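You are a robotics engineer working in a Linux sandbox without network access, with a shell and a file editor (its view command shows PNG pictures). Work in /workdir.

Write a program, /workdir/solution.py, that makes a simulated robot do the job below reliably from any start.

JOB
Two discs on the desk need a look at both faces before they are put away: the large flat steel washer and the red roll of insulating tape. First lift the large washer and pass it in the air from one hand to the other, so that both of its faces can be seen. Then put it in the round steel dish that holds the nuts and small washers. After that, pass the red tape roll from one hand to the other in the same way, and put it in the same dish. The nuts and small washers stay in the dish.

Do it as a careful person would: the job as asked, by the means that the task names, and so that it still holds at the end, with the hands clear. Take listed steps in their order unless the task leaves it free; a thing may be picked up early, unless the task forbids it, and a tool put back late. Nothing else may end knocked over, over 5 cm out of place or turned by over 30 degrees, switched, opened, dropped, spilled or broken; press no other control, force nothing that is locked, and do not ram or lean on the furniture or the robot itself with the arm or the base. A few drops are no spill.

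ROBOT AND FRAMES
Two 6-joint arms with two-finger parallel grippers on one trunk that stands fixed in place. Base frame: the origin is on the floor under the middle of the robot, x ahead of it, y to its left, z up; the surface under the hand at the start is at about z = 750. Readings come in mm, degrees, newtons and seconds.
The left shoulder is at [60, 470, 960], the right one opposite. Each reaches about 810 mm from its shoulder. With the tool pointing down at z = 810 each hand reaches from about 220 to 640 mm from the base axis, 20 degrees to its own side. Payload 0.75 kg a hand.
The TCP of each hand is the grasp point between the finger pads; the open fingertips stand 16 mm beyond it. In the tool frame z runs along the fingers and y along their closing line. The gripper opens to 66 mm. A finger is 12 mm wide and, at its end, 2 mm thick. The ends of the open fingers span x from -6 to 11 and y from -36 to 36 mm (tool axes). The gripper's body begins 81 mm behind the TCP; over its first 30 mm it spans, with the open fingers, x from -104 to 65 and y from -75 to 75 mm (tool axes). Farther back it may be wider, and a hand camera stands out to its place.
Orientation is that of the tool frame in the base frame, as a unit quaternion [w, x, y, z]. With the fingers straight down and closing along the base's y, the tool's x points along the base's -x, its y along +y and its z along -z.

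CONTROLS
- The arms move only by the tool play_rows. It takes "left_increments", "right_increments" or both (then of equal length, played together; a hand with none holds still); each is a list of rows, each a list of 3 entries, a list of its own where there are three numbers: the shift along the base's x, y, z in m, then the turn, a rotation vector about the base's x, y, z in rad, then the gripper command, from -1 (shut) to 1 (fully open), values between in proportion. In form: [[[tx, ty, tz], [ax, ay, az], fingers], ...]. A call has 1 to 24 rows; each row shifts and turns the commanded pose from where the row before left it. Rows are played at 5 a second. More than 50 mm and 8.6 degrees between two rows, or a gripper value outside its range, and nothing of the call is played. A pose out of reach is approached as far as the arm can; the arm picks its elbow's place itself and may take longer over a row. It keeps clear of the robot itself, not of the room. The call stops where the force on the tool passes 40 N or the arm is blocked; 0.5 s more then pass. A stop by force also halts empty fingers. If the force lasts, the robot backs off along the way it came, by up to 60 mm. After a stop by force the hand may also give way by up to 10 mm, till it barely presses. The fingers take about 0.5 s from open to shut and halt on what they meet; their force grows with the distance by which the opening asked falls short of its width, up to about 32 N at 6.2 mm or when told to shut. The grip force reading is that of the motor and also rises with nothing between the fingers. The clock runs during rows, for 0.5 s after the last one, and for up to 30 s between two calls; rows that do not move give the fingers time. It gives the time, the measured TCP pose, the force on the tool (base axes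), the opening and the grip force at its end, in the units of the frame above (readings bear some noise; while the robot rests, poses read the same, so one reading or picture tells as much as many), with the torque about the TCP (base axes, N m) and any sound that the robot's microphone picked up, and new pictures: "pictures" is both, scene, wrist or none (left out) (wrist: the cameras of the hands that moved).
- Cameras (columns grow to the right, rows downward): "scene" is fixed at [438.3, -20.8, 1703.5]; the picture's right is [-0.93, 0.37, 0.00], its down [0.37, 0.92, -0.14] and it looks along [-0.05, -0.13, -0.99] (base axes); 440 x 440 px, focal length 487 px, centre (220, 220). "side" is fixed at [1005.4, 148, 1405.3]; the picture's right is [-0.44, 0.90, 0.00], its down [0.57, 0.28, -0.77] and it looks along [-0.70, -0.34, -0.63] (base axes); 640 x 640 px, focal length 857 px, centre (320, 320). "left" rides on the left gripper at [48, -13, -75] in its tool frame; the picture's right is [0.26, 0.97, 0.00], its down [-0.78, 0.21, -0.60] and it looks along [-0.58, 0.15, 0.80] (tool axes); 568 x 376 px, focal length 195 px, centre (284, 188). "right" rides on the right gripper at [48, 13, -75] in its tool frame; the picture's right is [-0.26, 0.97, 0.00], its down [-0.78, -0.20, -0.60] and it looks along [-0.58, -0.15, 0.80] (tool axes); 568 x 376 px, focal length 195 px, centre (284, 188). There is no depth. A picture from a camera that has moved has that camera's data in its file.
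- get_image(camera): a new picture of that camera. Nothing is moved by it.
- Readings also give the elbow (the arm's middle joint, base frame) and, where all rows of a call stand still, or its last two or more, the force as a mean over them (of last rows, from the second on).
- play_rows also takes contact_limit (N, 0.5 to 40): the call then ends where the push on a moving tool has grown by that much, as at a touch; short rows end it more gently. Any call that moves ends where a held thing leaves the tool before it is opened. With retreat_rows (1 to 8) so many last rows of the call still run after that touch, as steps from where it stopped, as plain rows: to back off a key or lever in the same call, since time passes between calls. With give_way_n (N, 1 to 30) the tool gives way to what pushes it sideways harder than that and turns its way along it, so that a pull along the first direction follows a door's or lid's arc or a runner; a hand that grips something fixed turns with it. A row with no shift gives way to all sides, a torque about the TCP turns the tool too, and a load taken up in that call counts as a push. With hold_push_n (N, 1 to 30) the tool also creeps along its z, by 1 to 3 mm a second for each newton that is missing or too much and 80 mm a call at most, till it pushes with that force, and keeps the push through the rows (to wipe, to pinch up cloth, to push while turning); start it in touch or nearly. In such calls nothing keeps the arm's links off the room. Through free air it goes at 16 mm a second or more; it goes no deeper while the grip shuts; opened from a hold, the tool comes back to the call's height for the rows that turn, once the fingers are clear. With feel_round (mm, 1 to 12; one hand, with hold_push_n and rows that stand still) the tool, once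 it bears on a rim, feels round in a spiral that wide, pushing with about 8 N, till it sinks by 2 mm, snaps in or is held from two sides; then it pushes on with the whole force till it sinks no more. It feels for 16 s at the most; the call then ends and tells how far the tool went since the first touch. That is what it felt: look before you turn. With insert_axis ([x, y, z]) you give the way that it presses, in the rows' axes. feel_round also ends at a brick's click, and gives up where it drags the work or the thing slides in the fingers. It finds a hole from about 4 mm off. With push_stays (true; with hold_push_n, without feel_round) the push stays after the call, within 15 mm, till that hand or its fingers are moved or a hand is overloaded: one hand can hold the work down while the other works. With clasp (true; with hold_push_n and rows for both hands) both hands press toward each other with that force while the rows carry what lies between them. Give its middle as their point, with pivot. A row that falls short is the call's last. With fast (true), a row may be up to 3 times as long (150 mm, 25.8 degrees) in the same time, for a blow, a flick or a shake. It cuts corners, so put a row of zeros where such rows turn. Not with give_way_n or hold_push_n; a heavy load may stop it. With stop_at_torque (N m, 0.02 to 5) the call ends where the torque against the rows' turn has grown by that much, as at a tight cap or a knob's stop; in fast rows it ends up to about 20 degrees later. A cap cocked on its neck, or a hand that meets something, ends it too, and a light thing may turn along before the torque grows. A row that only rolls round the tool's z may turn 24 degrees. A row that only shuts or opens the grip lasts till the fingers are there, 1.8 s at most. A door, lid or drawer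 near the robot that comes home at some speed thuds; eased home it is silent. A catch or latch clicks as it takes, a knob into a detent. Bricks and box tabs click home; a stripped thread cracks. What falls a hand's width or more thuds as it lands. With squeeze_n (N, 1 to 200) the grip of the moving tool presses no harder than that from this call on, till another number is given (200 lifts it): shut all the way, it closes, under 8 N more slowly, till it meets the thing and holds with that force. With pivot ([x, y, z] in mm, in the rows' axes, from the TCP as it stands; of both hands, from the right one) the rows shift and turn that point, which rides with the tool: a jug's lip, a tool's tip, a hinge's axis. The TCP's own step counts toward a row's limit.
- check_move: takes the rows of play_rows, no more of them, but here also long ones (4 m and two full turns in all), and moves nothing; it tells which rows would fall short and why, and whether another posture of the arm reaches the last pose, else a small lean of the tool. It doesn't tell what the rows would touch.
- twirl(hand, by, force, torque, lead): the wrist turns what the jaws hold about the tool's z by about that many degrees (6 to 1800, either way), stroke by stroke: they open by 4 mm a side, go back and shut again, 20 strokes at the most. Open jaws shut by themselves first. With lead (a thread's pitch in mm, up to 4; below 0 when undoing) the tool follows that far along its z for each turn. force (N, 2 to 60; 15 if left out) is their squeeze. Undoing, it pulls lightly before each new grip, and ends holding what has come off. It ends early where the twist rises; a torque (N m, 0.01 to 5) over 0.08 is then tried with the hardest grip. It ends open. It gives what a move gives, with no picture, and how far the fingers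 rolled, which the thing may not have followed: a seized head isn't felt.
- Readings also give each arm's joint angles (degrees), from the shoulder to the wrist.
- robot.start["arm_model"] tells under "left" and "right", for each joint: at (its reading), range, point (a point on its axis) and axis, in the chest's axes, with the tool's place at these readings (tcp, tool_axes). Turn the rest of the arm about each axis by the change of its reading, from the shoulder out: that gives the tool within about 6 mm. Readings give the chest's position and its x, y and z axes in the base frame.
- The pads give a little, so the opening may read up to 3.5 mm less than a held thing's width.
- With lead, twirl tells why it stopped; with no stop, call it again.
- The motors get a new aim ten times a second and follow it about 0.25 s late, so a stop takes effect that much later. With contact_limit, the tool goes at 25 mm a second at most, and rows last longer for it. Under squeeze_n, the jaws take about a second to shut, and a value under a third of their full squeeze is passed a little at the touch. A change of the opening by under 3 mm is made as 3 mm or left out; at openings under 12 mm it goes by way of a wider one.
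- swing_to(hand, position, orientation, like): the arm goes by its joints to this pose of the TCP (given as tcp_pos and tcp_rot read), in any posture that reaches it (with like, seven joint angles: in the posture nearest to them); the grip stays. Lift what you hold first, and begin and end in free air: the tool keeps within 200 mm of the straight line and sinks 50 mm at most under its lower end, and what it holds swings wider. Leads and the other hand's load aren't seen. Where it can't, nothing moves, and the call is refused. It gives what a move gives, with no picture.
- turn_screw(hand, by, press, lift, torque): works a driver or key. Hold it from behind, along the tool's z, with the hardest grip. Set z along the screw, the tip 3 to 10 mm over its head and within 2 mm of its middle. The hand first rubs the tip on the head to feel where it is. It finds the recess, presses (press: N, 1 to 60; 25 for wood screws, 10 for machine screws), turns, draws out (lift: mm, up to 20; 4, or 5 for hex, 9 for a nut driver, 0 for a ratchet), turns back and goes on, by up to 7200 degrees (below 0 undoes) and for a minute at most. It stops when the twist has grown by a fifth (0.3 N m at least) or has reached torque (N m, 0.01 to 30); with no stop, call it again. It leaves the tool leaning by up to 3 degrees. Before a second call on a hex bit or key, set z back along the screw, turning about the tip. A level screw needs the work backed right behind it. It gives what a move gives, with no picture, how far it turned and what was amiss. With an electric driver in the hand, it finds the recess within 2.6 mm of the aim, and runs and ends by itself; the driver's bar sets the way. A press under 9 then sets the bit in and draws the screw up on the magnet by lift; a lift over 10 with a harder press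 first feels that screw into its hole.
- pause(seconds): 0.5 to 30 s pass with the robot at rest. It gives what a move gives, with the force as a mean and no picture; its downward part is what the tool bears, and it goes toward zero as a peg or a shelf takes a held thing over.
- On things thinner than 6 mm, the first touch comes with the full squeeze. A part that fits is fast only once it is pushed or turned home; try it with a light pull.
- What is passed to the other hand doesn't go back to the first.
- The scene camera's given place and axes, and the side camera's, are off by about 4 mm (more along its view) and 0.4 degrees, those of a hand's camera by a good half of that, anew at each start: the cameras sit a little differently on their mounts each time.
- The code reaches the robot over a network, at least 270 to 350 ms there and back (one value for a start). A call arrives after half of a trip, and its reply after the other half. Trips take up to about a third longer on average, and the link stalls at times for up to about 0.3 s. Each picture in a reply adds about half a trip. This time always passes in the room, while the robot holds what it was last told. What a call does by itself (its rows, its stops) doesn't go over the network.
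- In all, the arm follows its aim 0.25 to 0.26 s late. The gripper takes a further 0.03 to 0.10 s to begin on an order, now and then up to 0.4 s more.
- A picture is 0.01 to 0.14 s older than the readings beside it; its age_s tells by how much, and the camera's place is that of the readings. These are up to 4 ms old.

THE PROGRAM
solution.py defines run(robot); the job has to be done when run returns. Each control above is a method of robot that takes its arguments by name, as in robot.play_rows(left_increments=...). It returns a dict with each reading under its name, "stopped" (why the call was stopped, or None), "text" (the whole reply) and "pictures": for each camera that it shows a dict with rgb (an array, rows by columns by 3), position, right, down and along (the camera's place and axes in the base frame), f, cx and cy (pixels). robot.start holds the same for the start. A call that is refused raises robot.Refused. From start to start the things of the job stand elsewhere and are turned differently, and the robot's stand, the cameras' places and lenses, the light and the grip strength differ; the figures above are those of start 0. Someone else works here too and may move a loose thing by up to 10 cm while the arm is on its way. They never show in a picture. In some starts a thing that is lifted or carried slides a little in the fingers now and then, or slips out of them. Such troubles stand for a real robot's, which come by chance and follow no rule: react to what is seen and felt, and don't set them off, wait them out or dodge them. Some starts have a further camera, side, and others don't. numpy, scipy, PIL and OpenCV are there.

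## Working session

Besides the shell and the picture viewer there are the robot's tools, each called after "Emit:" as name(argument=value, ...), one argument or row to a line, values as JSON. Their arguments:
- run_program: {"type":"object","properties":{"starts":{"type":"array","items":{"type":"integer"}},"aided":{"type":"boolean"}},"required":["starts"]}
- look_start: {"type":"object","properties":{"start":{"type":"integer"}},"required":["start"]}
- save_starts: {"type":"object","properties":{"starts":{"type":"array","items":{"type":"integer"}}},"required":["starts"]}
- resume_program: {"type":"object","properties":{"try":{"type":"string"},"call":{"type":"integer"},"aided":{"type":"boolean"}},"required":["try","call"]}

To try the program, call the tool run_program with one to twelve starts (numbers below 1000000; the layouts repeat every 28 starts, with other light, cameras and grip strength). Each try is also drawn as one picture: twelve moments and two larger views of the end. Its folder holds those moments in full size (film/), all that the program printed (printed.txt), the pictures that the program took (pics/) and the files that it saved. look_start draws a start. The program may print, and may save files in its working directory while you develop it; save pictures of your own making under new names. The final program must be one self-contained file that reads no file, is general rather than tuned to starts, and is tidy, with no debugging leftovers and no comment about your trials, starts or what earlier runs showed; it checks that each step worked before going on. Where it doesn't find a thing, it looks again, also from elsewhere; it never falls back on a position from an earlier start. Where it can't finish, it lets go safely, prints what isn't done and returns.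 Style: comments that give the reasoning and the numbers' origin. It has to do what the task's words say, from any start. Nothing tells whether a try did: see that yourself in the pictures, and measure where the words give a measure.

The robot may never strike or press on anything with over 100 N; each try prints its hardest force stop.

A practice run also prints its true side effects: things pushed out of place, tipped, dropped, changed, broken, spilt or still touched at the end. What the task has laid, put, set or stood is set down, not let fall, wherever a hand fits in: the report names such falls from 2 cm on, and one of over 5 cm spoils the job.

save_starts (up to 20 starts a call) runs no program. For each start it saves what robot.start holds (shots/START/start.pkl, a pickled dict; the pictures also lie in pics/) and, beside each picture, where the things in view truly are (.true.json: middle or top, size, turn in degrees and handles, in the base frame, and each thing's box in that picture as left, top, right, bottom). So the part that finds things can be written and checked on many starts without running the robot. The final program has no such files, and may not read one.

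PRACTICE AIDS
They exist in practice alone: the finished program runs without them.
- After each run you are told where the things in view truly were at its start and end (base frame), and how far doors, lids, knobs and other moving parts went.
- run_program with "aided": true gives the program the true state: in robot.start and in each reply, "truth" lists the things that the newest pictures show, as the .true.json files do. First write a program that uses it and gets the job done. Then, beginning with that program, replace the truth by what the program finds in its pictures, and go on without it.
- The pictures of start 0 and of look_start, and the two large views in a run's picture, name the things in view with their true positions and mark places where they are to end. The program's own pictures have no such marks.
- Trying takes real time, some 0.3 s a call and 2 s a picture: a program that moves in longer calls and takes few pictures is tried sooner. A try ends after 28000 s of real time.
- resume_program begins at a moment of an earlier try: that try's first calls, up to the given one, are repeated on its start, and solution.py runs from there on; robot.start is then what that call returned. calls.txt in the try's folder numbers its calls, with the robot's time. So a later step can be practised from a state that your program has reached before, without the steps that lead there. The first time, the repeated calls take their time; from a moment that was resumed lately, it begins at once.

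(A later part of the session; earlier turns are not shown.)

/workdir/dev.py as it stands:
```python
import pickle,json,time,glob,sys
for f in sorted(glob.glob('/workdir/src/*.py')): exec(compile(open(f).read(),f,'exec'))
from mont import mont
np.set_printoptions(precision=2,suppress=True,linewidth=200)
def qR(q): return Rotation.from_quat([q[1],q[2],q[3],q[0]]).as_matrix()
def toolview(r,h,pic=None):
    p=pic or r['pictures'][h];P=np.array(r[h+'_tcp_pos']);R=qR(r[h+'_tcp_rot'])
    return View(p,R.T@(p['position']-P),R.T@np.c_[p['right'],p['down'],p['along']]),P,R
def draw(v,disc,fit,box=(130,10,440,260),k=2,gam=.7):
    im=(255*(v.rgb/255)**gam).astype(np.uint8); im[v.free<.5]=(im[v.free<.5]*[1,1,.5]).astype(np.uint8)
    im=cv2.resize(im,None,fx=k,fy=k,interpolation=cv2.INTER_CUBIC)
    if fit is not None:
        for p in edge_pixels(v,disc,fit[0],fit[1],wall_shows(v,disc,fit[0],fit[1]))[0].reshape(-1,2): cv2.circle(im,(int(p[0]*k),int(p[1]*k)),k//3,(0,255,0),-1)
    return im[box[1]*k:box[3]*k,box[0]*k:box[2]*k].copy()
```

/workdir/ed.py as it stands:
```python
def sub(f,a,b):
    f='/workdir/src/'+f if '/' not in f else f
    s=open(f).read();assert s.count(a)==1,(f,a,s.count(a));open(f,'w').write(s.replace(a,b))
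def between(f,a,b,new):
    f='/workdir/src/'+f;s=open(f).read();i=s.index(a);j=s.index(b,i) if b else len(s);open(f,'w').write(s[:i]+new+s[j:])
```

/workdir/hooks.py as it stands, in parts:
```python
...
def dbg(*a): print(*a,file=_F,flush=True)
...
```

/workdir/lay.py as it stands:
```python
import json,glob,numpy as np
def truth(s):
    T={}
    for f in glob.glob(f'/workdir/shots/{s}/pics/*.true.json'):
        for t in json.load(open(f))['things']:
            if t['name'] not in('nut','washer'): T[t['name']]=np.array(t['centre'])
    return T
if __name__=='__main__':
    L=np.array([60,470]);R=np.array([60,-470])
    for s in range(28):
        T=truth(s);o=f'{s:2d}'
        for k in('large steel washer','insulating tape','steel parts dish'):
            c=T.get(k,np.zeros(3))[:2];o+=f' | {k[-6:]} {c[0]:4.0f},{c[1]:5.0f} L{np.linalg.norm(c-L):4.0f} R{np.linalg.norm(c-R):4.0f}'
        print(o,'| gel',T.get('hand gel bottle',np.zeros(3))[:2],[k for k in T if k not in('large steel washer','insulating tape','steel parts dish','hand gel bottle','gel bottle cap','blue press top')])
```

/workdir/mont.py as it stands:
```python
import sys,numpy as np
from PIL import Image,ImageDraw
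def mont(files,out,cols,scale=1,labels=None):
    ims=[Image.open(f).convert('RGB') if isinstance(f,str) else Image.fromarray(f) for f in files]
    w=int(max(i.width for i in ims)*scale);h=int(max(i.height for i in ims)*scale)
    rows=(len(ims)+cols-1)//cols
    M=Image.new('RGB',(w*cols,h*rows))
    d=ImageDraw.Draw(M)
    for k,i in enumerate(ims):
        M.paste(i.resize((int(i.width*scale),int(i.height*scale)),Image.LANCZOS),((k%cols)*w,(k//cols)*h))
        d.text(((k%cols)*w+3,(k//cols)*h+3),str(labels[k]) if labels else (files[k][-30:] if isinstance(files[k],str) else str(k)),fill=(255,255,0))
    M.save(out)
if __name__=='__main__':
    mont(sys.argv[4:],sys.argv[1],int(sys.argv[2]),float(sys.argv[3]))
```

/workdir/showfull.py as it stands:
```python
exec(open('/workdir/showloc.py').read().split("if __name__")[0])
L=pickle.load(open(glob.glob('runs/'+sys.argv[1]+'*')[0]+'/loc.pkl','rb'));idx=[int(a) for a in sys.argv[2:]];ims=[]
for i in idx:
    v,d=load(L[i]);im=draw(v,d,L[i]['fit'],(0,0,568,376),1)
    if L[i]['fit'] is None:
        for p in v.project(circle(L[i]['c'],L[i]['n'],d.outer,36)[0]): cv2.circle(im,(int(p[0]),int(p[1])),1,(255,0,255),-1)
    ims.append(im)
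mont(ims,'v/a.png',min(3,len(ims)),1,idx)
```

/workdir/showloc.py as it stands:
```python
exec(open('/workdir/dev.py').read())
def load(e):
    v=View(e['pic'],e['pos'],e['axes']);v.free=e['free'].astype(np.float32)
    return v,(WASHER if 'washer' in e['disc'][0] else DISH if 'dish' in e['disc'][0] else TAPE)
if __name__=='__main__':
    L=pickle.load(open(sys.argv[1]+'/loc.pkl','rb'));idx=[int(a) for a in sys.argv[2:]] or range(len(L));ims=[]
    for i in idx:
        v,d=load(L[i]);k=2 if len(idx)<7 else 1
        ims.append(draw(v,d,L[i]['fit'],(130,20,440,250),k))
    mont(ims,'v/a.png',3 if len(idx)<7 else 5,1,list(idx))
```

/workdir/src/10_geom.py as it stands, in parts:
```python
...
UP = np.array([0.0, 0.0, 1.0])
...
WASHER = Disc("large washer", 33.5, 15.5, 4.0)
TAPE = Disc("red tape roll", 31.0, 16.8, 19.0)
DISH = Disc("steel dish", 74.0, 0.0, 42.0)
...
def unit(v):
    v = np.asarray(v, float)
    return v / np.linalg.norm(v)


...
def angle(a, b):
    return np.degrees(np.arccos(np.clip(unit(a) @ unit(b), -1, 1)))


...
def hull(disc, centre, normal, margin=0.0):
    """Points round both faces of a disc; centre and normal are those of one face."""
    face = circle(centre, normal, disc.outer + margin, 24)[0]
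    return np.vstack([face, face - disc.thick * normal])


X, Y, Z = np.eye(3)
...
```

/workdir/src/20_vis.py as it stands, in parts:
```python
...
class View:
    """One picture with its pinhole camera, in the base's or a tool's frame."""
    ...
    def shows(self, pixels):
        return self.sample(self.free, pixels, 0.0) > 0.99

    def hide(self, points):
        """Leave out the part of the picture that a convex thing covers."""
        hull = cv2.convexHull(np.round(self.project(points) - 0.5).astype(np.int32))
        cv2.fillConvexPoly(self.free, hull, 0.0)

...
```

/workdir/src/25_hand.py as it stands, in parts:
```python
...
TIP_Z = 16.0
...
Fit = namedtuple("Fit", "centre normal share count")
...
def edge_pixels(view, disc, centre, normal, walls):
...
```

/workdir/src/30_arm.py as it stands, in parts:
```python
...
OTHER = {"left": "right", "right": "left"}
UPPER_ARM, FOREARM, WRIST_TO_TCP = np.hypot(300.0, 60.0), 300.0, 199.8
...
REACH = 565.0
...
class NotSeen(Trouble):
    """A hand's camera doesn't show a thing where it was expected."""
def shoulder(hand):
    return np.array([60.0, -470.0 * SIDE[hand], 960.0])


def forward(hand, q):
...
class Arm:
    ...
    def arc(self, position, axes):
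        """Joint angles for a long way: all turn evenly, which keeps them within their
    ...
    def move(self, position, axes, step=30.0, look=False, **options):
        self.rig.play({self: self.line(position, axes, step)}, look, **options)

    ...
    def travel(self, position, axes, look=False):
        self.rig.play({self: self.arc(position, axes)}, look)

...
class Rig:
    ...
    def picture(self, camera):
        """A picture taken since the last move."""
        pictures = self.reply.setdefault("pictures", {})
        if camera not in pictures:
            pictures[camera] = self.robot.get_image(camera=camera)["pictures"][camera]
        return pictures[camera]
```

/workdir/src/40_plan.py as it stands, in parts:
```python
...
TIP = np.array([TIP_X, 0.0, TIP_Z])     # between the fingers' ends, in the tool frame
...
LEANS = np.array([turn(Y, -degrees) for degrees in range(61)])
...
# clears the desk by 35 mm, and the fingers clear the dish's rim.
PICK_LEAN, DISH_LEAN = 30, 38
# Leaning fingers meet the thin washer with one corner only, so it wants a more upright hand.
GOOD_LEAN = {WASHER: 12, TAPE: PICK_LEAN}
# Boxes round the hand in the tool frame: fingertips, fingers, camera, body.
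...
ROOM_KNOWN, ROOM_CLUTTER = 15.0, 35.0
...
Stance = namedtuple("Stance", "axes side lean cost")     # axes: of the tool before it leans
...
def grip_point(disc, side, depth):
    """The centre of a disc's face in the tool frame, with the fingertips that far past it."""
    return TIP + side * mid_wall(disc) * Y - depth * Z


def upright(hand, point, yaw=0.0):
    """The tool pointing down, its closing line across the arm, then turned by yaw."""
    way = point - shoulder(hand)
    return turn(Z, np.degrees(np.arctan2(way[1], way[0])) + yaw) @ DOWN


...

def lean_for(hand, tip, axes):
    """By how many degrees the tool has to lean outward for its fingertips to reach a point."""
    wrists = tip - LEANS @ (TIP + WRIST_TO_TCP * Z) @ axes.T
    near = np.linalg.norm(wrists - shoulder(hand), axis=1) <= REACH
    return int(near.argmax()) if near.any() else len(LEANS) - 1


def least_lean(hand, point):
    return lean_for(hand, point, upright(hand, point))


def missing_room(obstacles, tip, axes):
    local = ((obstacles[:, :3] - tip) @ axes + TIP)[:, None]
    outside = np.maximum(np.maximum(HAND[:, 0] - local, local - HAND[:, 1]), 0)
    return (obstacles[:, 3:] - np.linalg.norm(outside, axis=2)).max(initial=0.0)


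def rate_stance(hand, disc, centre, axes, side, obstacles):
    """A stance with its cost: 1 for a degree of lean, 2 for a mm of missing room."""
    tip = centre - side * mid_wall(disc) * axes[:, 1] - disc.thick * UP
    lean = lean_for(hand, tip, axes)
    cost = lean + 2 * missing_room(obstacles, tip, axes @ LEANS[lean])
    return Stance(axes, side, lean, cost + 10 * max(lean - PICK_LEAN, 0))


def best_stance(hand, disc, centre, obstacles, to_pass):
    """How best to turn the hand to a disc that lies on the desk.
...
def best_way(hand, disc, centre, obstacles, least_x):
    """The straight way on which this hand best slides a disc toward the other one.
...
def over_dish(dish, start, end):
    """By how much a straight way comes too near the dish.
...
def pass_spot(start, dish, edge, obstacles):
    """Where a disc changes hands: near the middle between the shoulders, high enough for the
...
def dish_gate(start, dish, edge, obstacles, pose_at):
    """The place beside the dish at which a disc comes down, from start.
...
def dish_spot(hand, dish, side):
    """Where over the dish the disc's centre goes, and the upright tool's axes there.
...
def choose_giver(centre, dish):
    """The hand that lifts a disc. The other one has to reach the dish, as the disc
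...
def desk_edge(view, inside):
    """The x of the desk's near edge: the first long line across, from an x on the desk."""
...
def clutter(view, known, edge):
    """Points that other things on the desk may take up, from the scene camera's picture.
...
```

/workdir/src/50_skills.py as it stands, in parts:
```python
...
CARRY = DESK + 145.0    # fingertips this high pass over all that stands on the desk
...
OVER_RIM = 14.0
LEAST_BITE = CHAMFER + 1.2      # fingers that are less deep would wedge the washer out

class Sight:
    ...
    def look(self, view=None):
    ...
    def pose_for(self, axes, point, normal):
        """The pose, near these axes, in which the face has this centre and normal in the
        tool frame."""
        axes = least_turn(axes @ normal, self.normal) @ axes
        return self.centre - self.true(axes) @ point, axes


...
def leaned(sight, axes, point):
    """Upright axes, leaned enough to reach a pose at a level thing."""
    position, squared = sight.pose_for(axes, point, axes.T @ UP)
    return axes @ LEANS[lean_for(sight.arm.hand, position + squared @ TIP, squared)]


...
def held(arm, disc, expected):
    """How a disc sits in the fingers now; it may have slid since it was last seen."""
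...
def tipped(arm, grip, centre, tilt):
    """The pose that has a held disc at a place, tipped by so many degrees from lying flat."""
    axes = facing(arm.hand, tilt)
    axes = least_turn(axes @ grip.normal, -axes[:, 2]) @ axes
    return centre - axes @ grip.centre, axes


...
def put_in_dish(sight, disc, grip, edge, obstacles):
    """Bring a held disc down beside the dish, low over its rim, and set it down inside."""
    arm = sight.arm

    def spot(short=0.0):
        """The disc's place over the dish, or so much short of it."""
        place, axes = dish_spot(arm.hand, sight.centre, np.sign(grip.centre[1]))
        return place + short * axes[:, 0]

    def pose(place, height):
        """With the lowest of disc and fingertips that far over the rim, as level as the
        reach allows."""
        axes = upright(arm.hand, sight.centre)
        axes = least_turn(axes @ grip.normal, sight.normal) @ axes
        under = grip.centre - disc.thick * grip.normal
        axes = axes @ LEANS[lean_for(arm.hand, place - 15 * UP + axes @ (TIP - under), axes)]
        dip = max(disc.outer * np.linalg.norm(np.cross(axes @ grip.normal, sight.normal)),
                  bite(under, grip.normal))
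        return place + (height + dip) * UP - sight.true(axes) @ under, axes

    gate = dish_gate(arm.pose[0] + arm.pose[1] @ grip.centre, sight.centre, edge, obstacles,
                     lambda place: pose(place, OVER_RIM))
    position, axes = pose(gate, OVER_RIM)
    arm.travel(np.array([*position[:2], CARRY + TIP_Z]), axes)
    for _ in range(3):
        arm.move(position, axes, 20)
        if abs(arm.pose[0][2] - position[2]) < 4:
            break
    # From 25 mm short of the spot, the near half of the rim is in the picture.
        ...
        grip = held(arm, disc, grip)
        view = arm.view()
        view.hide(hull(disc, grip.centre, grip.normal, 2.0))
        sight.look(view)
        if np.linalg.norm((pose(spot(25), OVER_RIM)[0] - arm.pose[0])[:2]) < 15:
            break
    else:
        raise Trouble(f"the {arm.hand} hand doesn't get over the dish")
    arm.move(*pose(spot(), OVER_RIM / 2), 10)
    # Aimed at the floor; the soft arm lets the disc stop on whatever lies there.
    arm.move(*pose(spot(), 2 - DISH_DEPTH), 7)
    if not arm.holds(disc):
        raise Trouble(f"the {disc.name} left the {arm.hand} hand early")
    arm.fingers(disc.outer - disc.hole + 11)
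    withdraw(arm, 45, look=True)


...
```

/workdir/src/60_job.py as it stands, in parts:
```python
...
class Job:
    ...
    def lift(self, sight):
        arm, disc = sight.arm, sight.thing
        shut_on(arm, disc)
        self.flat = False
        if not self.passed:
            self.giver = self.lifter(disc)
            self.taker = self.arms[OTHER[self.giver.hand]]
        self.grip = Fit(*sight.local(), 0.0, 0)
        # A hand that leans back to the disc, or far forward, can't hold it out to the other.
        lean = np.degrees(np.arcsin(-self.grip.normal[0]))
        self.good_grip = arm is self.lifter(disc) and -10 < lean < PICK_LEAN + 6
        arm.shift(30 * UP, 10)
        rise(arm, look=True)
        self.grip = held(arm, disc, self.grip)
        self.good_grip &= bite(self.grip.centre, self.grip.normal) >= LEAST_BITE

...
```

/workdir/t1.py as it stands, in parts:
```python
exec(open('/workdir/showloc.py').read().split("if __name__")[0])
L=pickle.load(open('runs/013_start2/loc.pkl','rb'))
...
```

```bash
cd /workdir && grep -B22 TROUBLE runs/026_start150/dbg.txt | sed 's/  */ /g' | cut -c1-170 | head -16; echo; head -12 runs/026_start142/dbg.txt | sed 's/  */ /g' | cut -c1-170; python3 - <<'E'
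import glob,re
for f in sorted(glob.glob('runs/0[12][0-9]*/dbg.txt')):
    step='';n=0
    for l in open(f):
        if l.startswith('== '): step=l.split()[1]
        m=re.match(r'\s+(mo|tr) \w t\d+ \[\s*(\S+)\s+(\S+)\s+([\d.]+)\s*\].*tilt (\d+)',l)
        if m and float(m[4])<860 and int(m[5])>38 and step in('fetch','stow') and f>'runs/016': n+=1;last=(step,m[4],m[5])
    if n: print(f,n,last)
E
```

```text
== indish True
 mo l t111 [583.7 71.1 911. ] err [ 5. -2.1 1.8] [-0. -0.6 0.3] F [-2 2 -8] w 28.8 q [37 47 50 1 51 -2] tilt 32
== fetch red tape roll t111
 search l dish 440 [600. 32. 792.] 0.213
 search e roll 440 [442. -24. 769.] 0.198
 plan best_stance right yaw 139 side -1 cost 0 
 tr r t124 [423.8 -39.9 911. ] err [ -6.1 -13.4 -12.1] [-1.2 1.7 -0.2] F [-18 -22 -3] w 35.2 q [ 49 46 49 0 87 -90] tilt 2
 loc 23 e roll guess [ 0.4 -42.6 128.5] [-0.5 2. ] fit [ 2.1 -40.2 131.9] [-0.7 1. ] 1.0 144
 at [442.7 -24.9 766.3] [0.4 0.9]
 mo r t127 [462.7 -73.4 797.3] err [-34.8 -13.8 3.6] [-0.1 0.4 -1.6] F [-25 -13 7] w 35.2 q [ 28 65 52 54 93 -121] tilt 60
 loc 24 e roll guess [ 14.5 -56.4 43.8] [-49.7 0.4] fit [ 8.2 -57.9 44.8] [-49.3 2. ] 1.0 144
 at [440.7 -21.5 770.1] [0.2 0.1]
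 mo r t129 [441.5 -53.7 786.6] err [-23.2 -14.8 -1. ] [ 0.1 0.3 -0.2] F [-23 -15 8] w 35.2 q [ 30 68 49 55 92 -122] tilt 60
 loc 25 e roll guess [ 6.6 -50.2 19.6] [-49.8 0.1] fit [ 7.4 -50.4 19. ] [-49.7 0.7] 0.81 95
 at [441.4 -22.1 769.4] [-0. -0.1]
 mo r t133 [423.2 -37.9 796.4] err [ 1.5 -1.7 -0.8] [-0.9 0.5 1.4] F [-19 -23 1] w 35.2 q [ 50 55 52 0 74 -91] tilt 1

== fetch large washer t0
 search e roll 440 [288. 14. 769.] 0.186
 search l dish 440 [514. 164. 792.] 0.166
 search washer 440 [274. 204. 754.] 0.155
 plan best_stance right yaw 87 side -1 cost 173 
 plan best_way left yaw 33 side 1 cost 0 [377. 44.3 754. ]
 plan best_stance right yaw 43 side -1 cost 14 
 tr l t11 [290.2 185.3 911. ] err [ 0.3 3.7 -1.8] [ 2.1 -0.2 0.1] F [-6 9 1] w 35.1 q [ 51 8 109 -2 64 85] tilt 2
 loc 0 washer guess [ 9.3 17.1 155.6] [-1.3 1.6] fit [-11.3 14.3 157.3] [ 3.1 -0.7] 1.0 144
 at [286.2 201. 751.4] [-2.4 -4.3]
 mo l t13 [302.4 182.3 807.4] err [-2. 2. -3.9] [-0. 0.3 -0.4] F [ 2 -2 5] w 35.1 q [ 52 22 113 -6 47 89] tilt 5
 loc 1 washer guess [ 2.8 21.6 52.2] [0.3 0.2] fit [ 4.4 23.6 51.8] [-1.3 1.2] 0.91 117
runs/018_start120/dbg.txt 2 ('stow', '815.2', '39')
runs/019_start0/dbg.txt 3 ('stow', '793.5', '40')
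runs/019_start17/dbg.txt 4 ('stow', '842.1', '43')
runs/025_start132/dbg.txt 1 ('stow', '790.', '39')
runs/026_start142/dbg.txt 1 ('fetch', '763.4', '64')
runs/026_start150/dbg.txt 3 ('fetch', '770.7', '60')
```

```bash
cd /workdir && python3 showfull.py 026_start139 18 && python3 -c "
from PIL import Image
im=Image.open('v/a.png');print(im.size)"; grep -A16 TROUBLE runs/026_start139/dbg.txt | grep "dish\|  at" | sed 's/  */ /g' | cut -c1-170; grep "search l dish" runs/026_start139/dbg.txt
```

```text
(568, 376)
!! TROUBLE the left hand's camera doesn't find the steel dish | 
 search l dish 440 [554. 68. 792.] 0.183
 loc 22 l dish guess [-30.4 -12.5 35.6] [-10. 0.] fit [-34.9 -2.7 39.4] [-12. -3.4] 0.8 44
 at [563.8 70.3 790.7] [-0.6 -3.9]
 loc 23 l dish guess [-13.9 -9.9 35. ] [-18.7 -0.8] fit [-14.4 -10.8 35.6] [-18.2 -0.6] 0.86 85
  search l dish 440 [554.  68. 792.] 0.183
  search l dish 440 [552.  68. 792.] 0.183
  search l dish 376 [-9.1 50.4 30.2] -0.002
  search l dish 440 [554.  68. 792.] 0.183
  search l dish 440 [554.  68. 792.] 0.183
```

View /workdir/v/a.png

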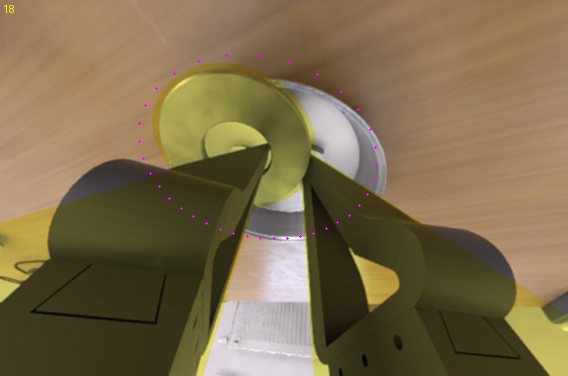

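```bash
cd /workdir && cat showloc.py | head -20; cat > vis1.py <<'E'
exec(open('/workdir/showloc.py').read().split("if __name__")[0])
tabs={}
for d in sorted(glob.glob('runs/02[456]*')):
    L=pickle.load(open(d+'/loc.pkl','rb'))
    for i,l in enumerate(L):
        if l['disc'][0]=='steel dish' and l['fit'] is not None and L[i-1]['disc'][0]!='steel dish' and L[i-1]['pic'] is l['pic'] and L[i-1]['fit'] is not None and np.linalg.norm(L[i-1]['fit'][0])<45:
            v,_=load(l);c,n=l['fit'][:2];side=np.sign(L[i-1]['fit'][0][1])
            ex=unit(X-n*(X@n));ey=unit(np.cross(ex,n));ey*=np.sign(ey[1])
            # nominal: where the dish's centre would be; use the found one
            T=np.zeros((7,7))
            for a,dx in enumerate((-75,-50,-25,0,15,25,40)):
                for b,dy in enumerate((-30,-15,0,15,30,45,60)):
                    cc=c+dx*ex-dy*side*ey
                    px,ac=edge_pixels(v,DISH,cc,n,None);m=px.mean(0)
                    T[a,b]=(v.shows(m+2*ac)&v.shows(m-2*ac)).sum()
            tabs.setdefault(L[i-1]['disc'][0],[]).append(T)
for k,v in tabs.items():
    v=np.array(v);print(k,len(v));print(np.hstack([v.min(0),np.zeros((7,1)),np.median(v,0)]).astype(int))
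E
python3 vis1.py
```

```text
exec(open('/workdir/dev.py').read())
def load(e):
    v=View(e['pic'],e['pos'],e['axes']);v.free=e['free'].astype(np.float32)
    return v,(WASHER if 'washer' in e['disc'][0] else DISH if 'dish' in e['disc'][0] else TAPE)
if __name__=='__main__':
    L=pickle.load(open(sys.argv[1]+'/loc.pkl','rb'));idx=[int(a) for a in sys.argv[2:]] or range(len(L));ims=[]
    for i in idx:
        v,d=load(L[i]);k=2 if len(idx)<7 else 1
        ims.append(draw(v,d,L[i]['fit'],(130,20,440,250),k))
    mont(ims,'v/a.png',3 if len(idx)<7 else 5,1,list(idx))
large washer 27
[[26 23 21 21 21 21 23  0 52 35 25 25 24 25 29]
 [34 21 19 19 21 23 25  0 50 36 24 23 30 41 51]
 [40 33 24 32 41 49 56  0 53 46 42 43 50 57 64]
 [60 64 53 47 54 59 63  0 78 87 75 59 63 67 73]
 [54 57 53 56 62 67 69  0 72 79 82 71 69 73 77]
 [50 50 50 49 51 57 49  0 63 67 68 64 67 73 77]
 [44 43 44 43 40 37 37  0 54 56 55 53 53 54 53]]
red tape roll 23
[[19 16 15 15 16 17 19  0 47 27 21 19 19 21 25]
 [15  9 14 16 15 18 23  0 45 31 22 19 29 41 49]
 [32 25 24 34 40 48 53  0 50 44 38 41 47 54 61]
 [60 68 43 47 52 56 60  0 74 78 73 57 59 64 69]
 [56 57 56 59 58 61 66  0 74 80 77 70 66 71 74]
 [51 52 52 52 51 53 57  0 66 69 69 67 67 73 76]
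 [47 46 46 47 47 46 43  0 56 57 57 56 56 57 62]]
```

```bash
cd /workdir && python3 - <<'E'
import glob,re,numpy as np
N=lambda s:np.array([float(x) for x in re.findall(r'-?\d+\.?\d*',s)])
out=[]
for f in sorted(glob.glob('runs/02[0356]*/dbg.txt')+glob.glob('runs/01[89]*/dbg.txt')):
    S={};cur=None;hand=None
    for l in open(f):
        if l.startswith('== fetch'): cur='washer' if 'washer' in l else 'e roll';S={};hand=None;ats=[]
        elif l.startswith('=='): cur=None
        if not cur: continue
        if l.startswith('  search '+cur+' 440') and hand is None: S=N(l.split('440')[1] if l.count('440')==1 else l[l.index('['):])[:2]
        if l.startswith('  tr') and len(S): hand=l.split()[1]
        if l.startswith('    at') and hand:
            ats.append(N(l))
            if len(ats)<=3:
                a=ats[-1];w=a[:2]+216*np.radians(a[3:5]);sh=np.array([60,470 if hand=='l' else -470]);r=(S-sh)/np.linalg.norm(S-sh)
                if np.linalg.norm(a[:2]-S)<35: out.append((w-S)@r)
print(len(out),np.percentile(out,[0,5,25,50,75,90,95,99,100]).round())
E
python3 chk3.py > v/chk_old.txt; sed -n 1,3p v/chk_old.txt; cat chk2.py | head -30
```

```text
349 [-34. -16.  -7.  -2.   3.   8.  10.  18.  25.]
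 0 d12/0.16 e288 | sher l spot 480,  0 od  0 gate 489, -94 od  0 mr  1 | roll l spot 480,  0 od  0 gate 489, -94 od  0 mr  1
 1 d6/0.18 e284 | sher l spot 480, 80 od  7 gate 431,  78 od  1 mr  4 | roll r spot 400, 80 od 68 gate 410,  72 od  0 mr  1
 2 d6/0.09 e245 | sher r spot 440,  0 od  0 gate 436,  66 od  0 mr  1 | roll r spot 440,  0 od  0 gate 436,  66 od  0 mr  1
exec(open('/workdir/dev.py').read())
from lay import truth
import sys
class FA(Arm):
    def __init__(s,h,pose): s.hand=h;s._p=pose
    pose=property(lambda s:s._p)
def rng(path): 
    P=np.array(path);return P.min(0).round().astype(int),P.max(0).round().astype(int)
for s in range(28):
    st=pickle.load(open(f'shots/{s}/start.pkl','rb'));T=truth(s)
    pl={WASHER:T['large steel washer']+[0,0,2],TAPE:T['insulating tape']+[0,0,9.5],DISH:T['steel parts dish']+[0,0,21]}
    v=View(st['pictures']['scene']);edge=desk_edge(v,min(p[0] for p in pl.values()));cl=clutter(v,pl,edge)
    for d in (WASHER,TAPE):
        ob=np.vstack([np.insert(hull(t,p,UP),3,ROOM_KNOWN,axis=1) for t,p in pl.items() if t is not d and not(t is WASHER)]+[np.insert(cl,3,ROOM_CLUTTER,axis=1)])
        c=pl[d];h=choose_giver(c,pl[DISH]);o=f'{s} {d.name[-4:]} {h[0]}'
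        S=best_stance(h,d,c,ob,True);o+=' lean %d'%S.lean
        for k in range(3):
            if S.lean<=GOOD_LEAN[d]: break
            w=best_way(OTHER[h],d,c,ob,edge+50)
            if w is None: o+=' noway';break
            S2=best_stance(h,d,w.end,ob,True);o+=' | drag %.0f lean0 %d cost %.0f/%.0f -> lean %d cost %.0f'%(np.linalg.norm(w.end-c),w.stance.lean,w.stance.cost,w.cost,S2.lean,S2.cost)
            if S2.cost>S.cost-5: o+=' (no)';break
            c=w.end;S=S2
        spot=pass_spot(pl[DISH],edge,ob);g=Fit(grip_point(d,S.side,3),-Z,0,0);A=FA(h,None)
        p,R=tipped(A,g,spot-25*UP,30);pi=pulled_in(h,p,R);path=FA(h,(pi,R)).line(*tipped(A,g,spot,97))
        B=FA(OTHER[h],None);k=min(dish_lean(B.hand,pl[DISH])//2,18);g2=Fit(grip_point(d,S.side,10),-LEANS[k].T@Z,0,0)
        p2,R2=tipped(B,g2,spot-25*UP,30);path2=FA(B.hand,tipped(B,g2,spot,83)).line(p2,R2)
        P=np.array(path);P2=np.array(path2)
        print(s,d.name[-4:],h[0],'edge',int(edge),spot[:2],'pull %.0f %.0f'%(np.linalg.norm(pi-p),np.linalg.norm(pulled_in(B.hand,p2,R2)-p2)),'b %.0f %.0f'%(P[:,4].min(),P2[:,4].min()),'a %.0f %.0f'%(P[:,3].max(),P2[:,3].max()),'dq %.0f %.0f'%(abs(np.diff(P,axis=0)).max(),abs(np.diff(P2,axis=0)).max()))
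```

```bash
cd /workdir && cp -r src src_v2 && python3 - <<'E'
from ed import *
between('40_plan.py','def lean_for(','def least_lean(','''def beyond_reach(hand, tip, axes):
    """For each lean: by how much the wrist is too far out, with the fingertips at a point."""
    wrists = tip - LEANS @ (TIP + WRIST_TO_TCP * Z) @ axes.T
    return np.maximum(np.linalg.norm(wrists - shoulder(hand), axis=1) - REACH, 0)


def lean_for(hand, tip, axes):
    """By how many degrees the tool leans outward for its fingertips to reach a point.

    A degree gains 3.7 mm in line with the arm and nothing across it; the tool leans
    only while it gains 1 mm or more.
    """
    return int(np.argmin(np.arange(len(LEANS)) + beyond_reach(hand, tip, axes)))


''')
sub('40_plan.py','''    cost = lean + 2 * missing_room(obstacles, tip, axes @ LEANS[lean])
    return Stance(axes, side, lean, cost + 10 * max(lean - PICK_LEAN, 0))
''','''    # Camera and readings may put the disc 20 mm farther out; 10 degrees more must cover that.
    farther = tip + 20 * unit((tip - shoulder(hand)) * [1, 1, 0])
    short = beyond_reach(hand, farther, axes)[:lean + 11].min()
    cost = lean + 2 * missing_room(obstacles, tip, axes @ LEANS[lean])
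    return Stance(axes, side, lean, cost + 10 * max(lean - PICK_LEAN, 0) + 5 * short)
''')
sub('50_skills.py','''    """Upright axes, leaned enough to reach a pose at a level thing."""
    position, squared = sight.pose_for(axes, point, axes.T @ UP)
    return axes @ LEANS[lean_for(sight.arm.hand, position + squared @ TIP, squared)]
''','''    """Upright axes, leaned enough to reach a pose at a thing on the desk."""
    position, squared = sight.pose_for(axes, point, axes.T @ UP)
    return axes @ LEANS[min(lean_for(sight.arm.hand, position + squared @ TIP, squared), MOST_LEAN)]
''')
sub('40_plan.py','''PICK_LEAN, DISH_LEAN = 30, 38
''','''PICK_LEAN, DISH_LEAN = 30, 38
MOST_LEAN = PICK_LEAN + 6   # at the desk, with the readings' error
''')
sub('60_job.py','-10 < lean < PICK_LEAN + 6','-10 < lean < MOST_LEAN + 2')
sub('50_skills.py','''LEAST_BITE =''','''# The fingers and the held disc hide over half of the rim. These places, short of the disc's
# spot and toward its side of the hand, leave the most of it in the picture.
RIM_VIEWS = ((15, 0), (15, 45), (30, -15), (-5, 30))
LEAST_BITE =''')
sub('50_skills.py','''    arm = sight.arm

    def spot(short=0.0):
        """The disc's place over the dish, or so much short of it."""
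        place, axes = dish_spot(arm.hand, sight.centre, np.sign(grip.centre[1]))
        return place + short * axes[:, 0]
''','''    arm, side = sight.arm, np.sign(grip.centre[1])

    def spot(short=0.0, aside=0.0):
        """The disc's place over the dish, or so much off it."""
        place, axes = dish_spot(arm.hand, sight.centre, side)
        return place + short * axes[:, 0] + aside * side * axes[:, 1]
''')
between('50_skills.py','    gate = dish_gate(arm.pose','    arm.move(*pose(spot(), OVER_RIM / 2), 10)','''    def sees_dish(offset):
        """Look from that far off the spot, till the hand is truly there."""
        nonlocal grip
        for _ in range(3):
            arm.move(*pose(spot(*offset), OVER_RIM), 15, look=True)
            grip = held(arm, disc, grip)
            view = arm.view()
            view.hide(hull(disc, grip.centre, grip.normal, 2.0))
            try:
                sight.look(view)
            except NotSeen:
                break
            if np.linalg.norm((pose(spot(*offset), OVER_RIM)[0] - arm.pose[0])[:2]) < 15:
                return True
        return False

    gate = dish_gate(arm.pose[0] + arm.pose[1] @ grip.centre, sight.centre, edge, obstacles,
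                     lambda place: pose(place, OVER_RIM))
    position, axes = pose(gate, OVER_RIM)
    arm.travel(np.array([*position[:2], CARRY + TIP_Z]), axes)
    for _ in range(3):
        arm.move(position, axes, 20)
        if abs(arm.pose[0][2] - position[2]) < 4:
            break
    if not any(sees_dish(offset) for offset in RIM_VIEWS):
        raise NotSeen(f"the {arm.hand} hand's camera doesn't find the dish under it")
''')
E
cat dev.py | head -12; bash fin.sh; bash mk.sh
cat > chk4.py <<'E'
import sys,glob,pickle
from lay import truth
import numpy as np
def env(d):
    g={};exec(''.join(open(f).read() for f in sorted(glob.glob(d+'/*.py'))),g);return g
for s in range(28):
  st=pickle.load(open(f'shots/{s}/start.pkl','rb'));T=truth(s);res=[]
  for G in (env('src_v2'),env('src')):
    globals().update({k:v for k,v in G.items() if k[0]!='_'})
    pl={WASHER:T['large steel washer']+[0,0,2],TAPE:T['insulating tape']+[0,0,9.5],DISH:T['steel parts dish']+[0,0,21]};dish=pl[DISH]
    v=View(st['pictures']['scene']);edge=desk_edge(v,min(p[0] for p in pl.values()));cl=clutter(v,pl,edge);o=''
    for d in (WASHER,TAPE):
        ob=np.vstack([np.insert(hull(t,p,UP),3,ROOM_KNOWN,axis=1) for t,p in pl.items() if t is not d and not(t is WASHER)]+[np.insert(cl,3,ROOM_CLUTTER,axis=1)])
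        c=pl[d];h=choose_giver(c,dish);o+=' | '+h[0]
        for k in range(6):
            S=best_stance(h,d,c,ob,True)
            if S.lean>GOOD_LEAN[d] and (k<3 or S.lean>PICK_LEAN):
                w=best_way(OTHER[h],d,c,ob,edge+50);A=w and best_stance(h,d,w.end,ob,True)
                if w and w.stance.cost<100 and (S.lean>PICK_LEAN or A.lean+A.cost<S.lean+S.cost-8):
                    o+=' sl%.0f(%.0f)'%(np.linalg.norm(w.end-c),w.stance.cost);c=w.end;continue
            break
        spot=pass_spot(c,dish,edge,ob)
        o+=' L%d c%.0f y%.0f od%.0f'%(S.lean,S.cost,angle(S.axes[:,0],upright(h,c)[:,0]),over_dish(dish,c,spot))
    res.append(o)
  print(s,res[1],'' if res[0]==res[1] else '   WAS'+res[0])
E
python3 chk4.py
```

```text
import pickle,json,time,glob,sys
for f in sorted(glob.glob('/workdir/src/*.py')): exec(compile(open(f).read(),f,'exec'))
from mont import mont
np.set_printoptions(precision=2,suppress=True,linewidth=200)
def qR(q): return Rotation.from_quat([q[1],q[2],q[3],q[0]]).as_matrix()
def toolview(r,h,pic=None):
    p=pic or r['pictures'][h];P=np.array(r[h+'_tcp_pos']);R=qR(r[h+'_tcp_rot'])
    return View(p,R.T@(p['position']-P),R.T@np.c_[p['right'],p['down'],p['along']]),P,R
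def draw(v,disc,fit,box=(130,10,440,260),k=2,gam=.7):
    im=(255*(v.rgb/255)**gam).astype(np.uint8); im[v.free<.5]=(im[v.free<.5]*[1,1,.5]).astype(np.uint8)
    im=cv2.resize(im,None,fx=k,fy=k,interpolation=cv2.INTER_CUBIC)
    if fit is not None:
unused ['_', '__init__', 'run']
undefined set() lines 1545 longest 107
0  | l sl60(4) L0 c0 y15 od0 | l sl220(0) L0 c0 y15 od0 
1  | l L0 c0 y0 od7 | r L0 c0 y60 od68 
2  | r sl140(0) L16 c16 y0 od0 | r L0 c0 y0 od0    WAS | r sl190(0) sl30(0) L0 c15 y90 od0 | r L0 c0 y0 od0
3  | l L0 c0 y0 od0 | l sl160(21) L7 c7 y45 od0    WAS | l L0 c0 y0 od0 | l sl180(21) L0 c0 y60 od0
4  | l L2 c2 y45 od0 | l sl200(0) L0 c0 y15 od0    WAS | l L0 c0 y60 od0 | l sl200(0) L0 c0 y15 od0
5  | r sl100(0) L0 c0 y30 od0 | r L0 c0 y0 od0 
6  | l L0 c0 y0 od0 | l L16 c16 y15 od0 
7  | r sl240(0) sl60(0) L0 c0 y15 od0 | r L19 c19 y15 od0    WAS | r sl240(0) sl60(0) L0 c0 y30 od0 | r L19 c19 y15 od0
8  | l L0 c0 y0 od0 | l L25 c25 y15 od0 
9  | l L0 c0 y0 od0 | l sl130(0) L15 c15 y15 od0 
10  | r sl280(0) L0 c0 y30 od0 | r L4 c4 y45 od0    WAS | r sl280(0) L0 c0 y30 od0 | r L3 c3 y60 od0
11  | l L0 c0 y30 od0 | l sl160(0) L0 c0 y0 od0    WAS | l L0 c0 y30 od0 | l sl160(0) L0 c0 y15 od0
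12  | l L0 c0 y15 od0 | r L0 c0 y15 od0 
13  | l L5 c5 y45 od0 | l sl220(0) L16 c16 y15 od0    WAS | l L5 c5 y45 od0 | l sl220(0) L17 c17 y15 od0
14  | r sl240(0) L0 c0 y15 od0 | r L0 c0 y0 od0 
15  | l L4 c4 y45 od0 | l sl290(0) L6 c6 y30 od0    WAS | l L4 c4 y60 od0 | l sl290(0) L6 c6 y45 od0
16  | l L0 c0 y30 od0 | r L0 c0 y0 od0 
17  | l L0 c0 y0 od0 | r L0 c0 y0 od0 
18  | l L0 c0 y0 od0 | r L0 c0 y0 od0 
19  | l L0 c0 y0 od0 | r L0 c10 y75 od0 
20  | l L0 c0 y0 od0 | r L0 c0 y0 od0 
21  | l L4 c4 y45 od0 | l L28 c28 y15 od0    WAS | l L3 c3 y75 od0 | l L28 c28 y15 od0
22  | r sl180(0) L7 c7 y45 od0 | r L0 c27 y15 od0    WAS | r sl190(0) L3 c3 y75 od0 | r L0 c27 y15 od0
23  | l L0 c0 y0 od0 | r L0 c0 y0 od0 
24  | r sl240(0) sl70(0) L5 c16 y45 od0 | r L2 c2 y45 od0    WAS | r sl270(0) sl60(3) L0 c0 y75 od0 | r L0 c0 y75 od0
25  | r sl170(0) L0 c0 y15 od0 | r L0 c0 y0 od0 
26  | l L0 c0 y0 od0 | r L0 c31 y60 od0 
27  | r sl140(0) L8 c8 y45 od0 | r L0 c0 y0 od0    WAS | r sl140(0) L9 c9 y30 od0 | r L0 c0 y0 od0
```

```bash
cd /workdir && cat > chk5.py <<'E'
exec(open('/workdir/dev.py').read())
from lay import truth
class FA(Arm):
    def __init__(s,h,pose): s.hand=h;s._p=pose
    pose=property(lambda s:s._p)
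def track(h,a,b,g):
    P=[forward(h,q) for q in FA(h,a).arc(*b)];return np.array([a[0]+a[1]@g.centre]+[p+A@g.centre for p,A in P])
for s in range(28):
    st=pickle.load(open(f'shots/{s}/start.pkl','rb'));T=truth(s)
    pl={WASHER:T['large steel washer']+[0,0,2],TAPE:T['insulating tape']+[0,0,9.5],DISH:T['steel parts dish']+[0,0,21]};dish=pl[DISH]
    v=View(st['pictures']['scene']);edge=desk_edge(v,min(p[0] for p in pl.values()));cl=clutter(v,pl,edge);o='%2d dish %s e%d'%(s,dish[:2].astype(int),edge)
    for d in (WASHER,TAPE):
        ob=np.vstack([np.insert(hull(t,p,UP),3,ROOM_KNOWN,axis=1) for t,p in pl.items() if t is not d and not(t is WASHER)]+[np.insert(cl,3,ROOM_CLUTTER,axis=1)])
        c=pl[d];h=choose_giver(c,dish)
        for k in range(6):
            S=best_stance(h,d,c,ob,True)
            if S.lean>GOOD_LEAN[d] and (k<3 or S.lean>PICK_LEAN):
                w=best_way(OTHER[h],d,c,ob,edge+50);A=w and best_stance(h,d,w.end,ob,True)
                if w and w.stance.cost<100 and (S.lean>PICK_LEAN or A.lean+A.cost<S.lean+S.cost-8):
                    c=w.end;continue
            break
        spot=pass_spot(c,dish,edge,ob);A=S.axes@LEANS[S.lean];p=c-A@grip_point(d,S.side,4);g=Fit(grip_point(d,S.side,4),A.T@UP,0,0);p[2]=CARRY+16
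        tr=track(h,(p,A),tipped(FA(h,None),g,spot-25*UP,30),g);m=np.linalg.norm((tr-dish)[:,:2],axis=1).min()
        o+=' | %s %s->%s near %3.0f'%(h[0],c[:2].astype(int),spot[:2].astype(int),m)+('!' if m<110 else ' ')
    print(o)
E
python3 chk5.py
```

```text
 0 dish [ 611 -138] e288 | l [378   4]->[480   0] near 224  | l [354 -14]->[480   0] near 224 
 1 dish [454 -50] e284 | l [314  50]->[480  80] near 116  | r [ 378 -255]->[400  80] near  51!
 2 dish [520 166] e245 | r [346  81]->[440   0] near 173  | r [295  16]->[440   0] near 189 
 3 dish [574 -69] e292 | l [342  10]->[450   0] near 154  | l [395 -25]->[450   0] near 142 
 4 dish [657 -91] e304 | l [458  43]->[480   0] near 227  | l [357 -10]->[480   0] near 232 
 5 dish [603  17] e292 | r [343  26]->[460   0] near 160  | r [346 -63]->[460   0] near 160 
 6 dish [577 -64] e298 | l [468 169]->[450   0] near 154  | l [330 -92]->[450   0] near 142 
 7 dish [554 108] e251 | r [306  41]->[460   0] near 162  | r [387  75]->[450   0] near 146 
 8 dish [626 -42] e354 | l [409  93]->[480   0] near 183  | l [398 -92]->[480   0] near 152 
 9 dish [618 -35] e346 | l [378  43]->[480   0] near 173  | l [403 -47]->[480   0] near 142 
10 dish [597  36] e296 | r [349  22]->[460  80] near 188  | r [442 -21]->[460   0] near 149 
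11 dish [632 -62] e297 | l [447  48]->[480   0] near 196  | l [360  -4]->[480   0] near 196 
12 dish [520  29] e239 | l [279 175]->[430 -80] near 142  | r [332 -35]->[400 -50] near 144 
13 dish [618 -70] e347 | l [447  22]->[480   0] near 174  | l [407 -50]->[480   0] near 155 
14 dish [601  58] e307 | r [357  12]->[470  10] near 171  | r [435 -80]->[470   0] near 168 
15 dish [ 570 -156] e299 | l [402 -12]->[480   0] near 202  | l [371 -35]->[480   0] near 197 
16 dish [564 -29] e250 | l [372  -6]->[420   0] near 147  | r [ 452 -168]->[420   0] near 131 
17 dish [532 -50] e248 | l [447 129]->[400   0] near 141  | r [ 316 -128]->[400   0] near 141 
18 dish [560 -33] e244 | l [413 160]->[420   0] near 144  | r [ 404 -142]->[420   0] near 142 
19 dish [536   0] e344 | l [374 103]->[430  80] near 133  | r [ 466 -191]->[430 -80] near 133 
20 dish [520  75] e242 | l [322 129]->[400   0] near 142  | r [ 482 -119]->[400   0] near 141 
21 dish [635 -55] e337 | l [430  10]->[480   0] near 186  | l [407 -98]->[480   0] near 164 
22 dish [620  90] e349 | r [403  20]->[480   0] near 181  | r [ 431 -117]->[480   0] near 200 
23 dish [512 -20] e233 | l [318 100]->[400  70] near 144  | r [ 269 -174]->[400  70] near 146 
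24 dish [570 108] e294 | r [413   5]->[470   0] near 160  | r [334  47]->[470   0] near 168 
25 dish [586  58] e254 | r [312  34]->[440  50] near 178  | r [392 -42]->[450   0] near 159 
26 dish [527  26] e231 | l [267  82]->[400 -40] near 145  | r [ 359 -142]->[400 -40] near 143 
27 dish [565  70] e299 | r [357  53]->[480 -50] near 144  | r [379 -74]->[440   0] near 148 
```

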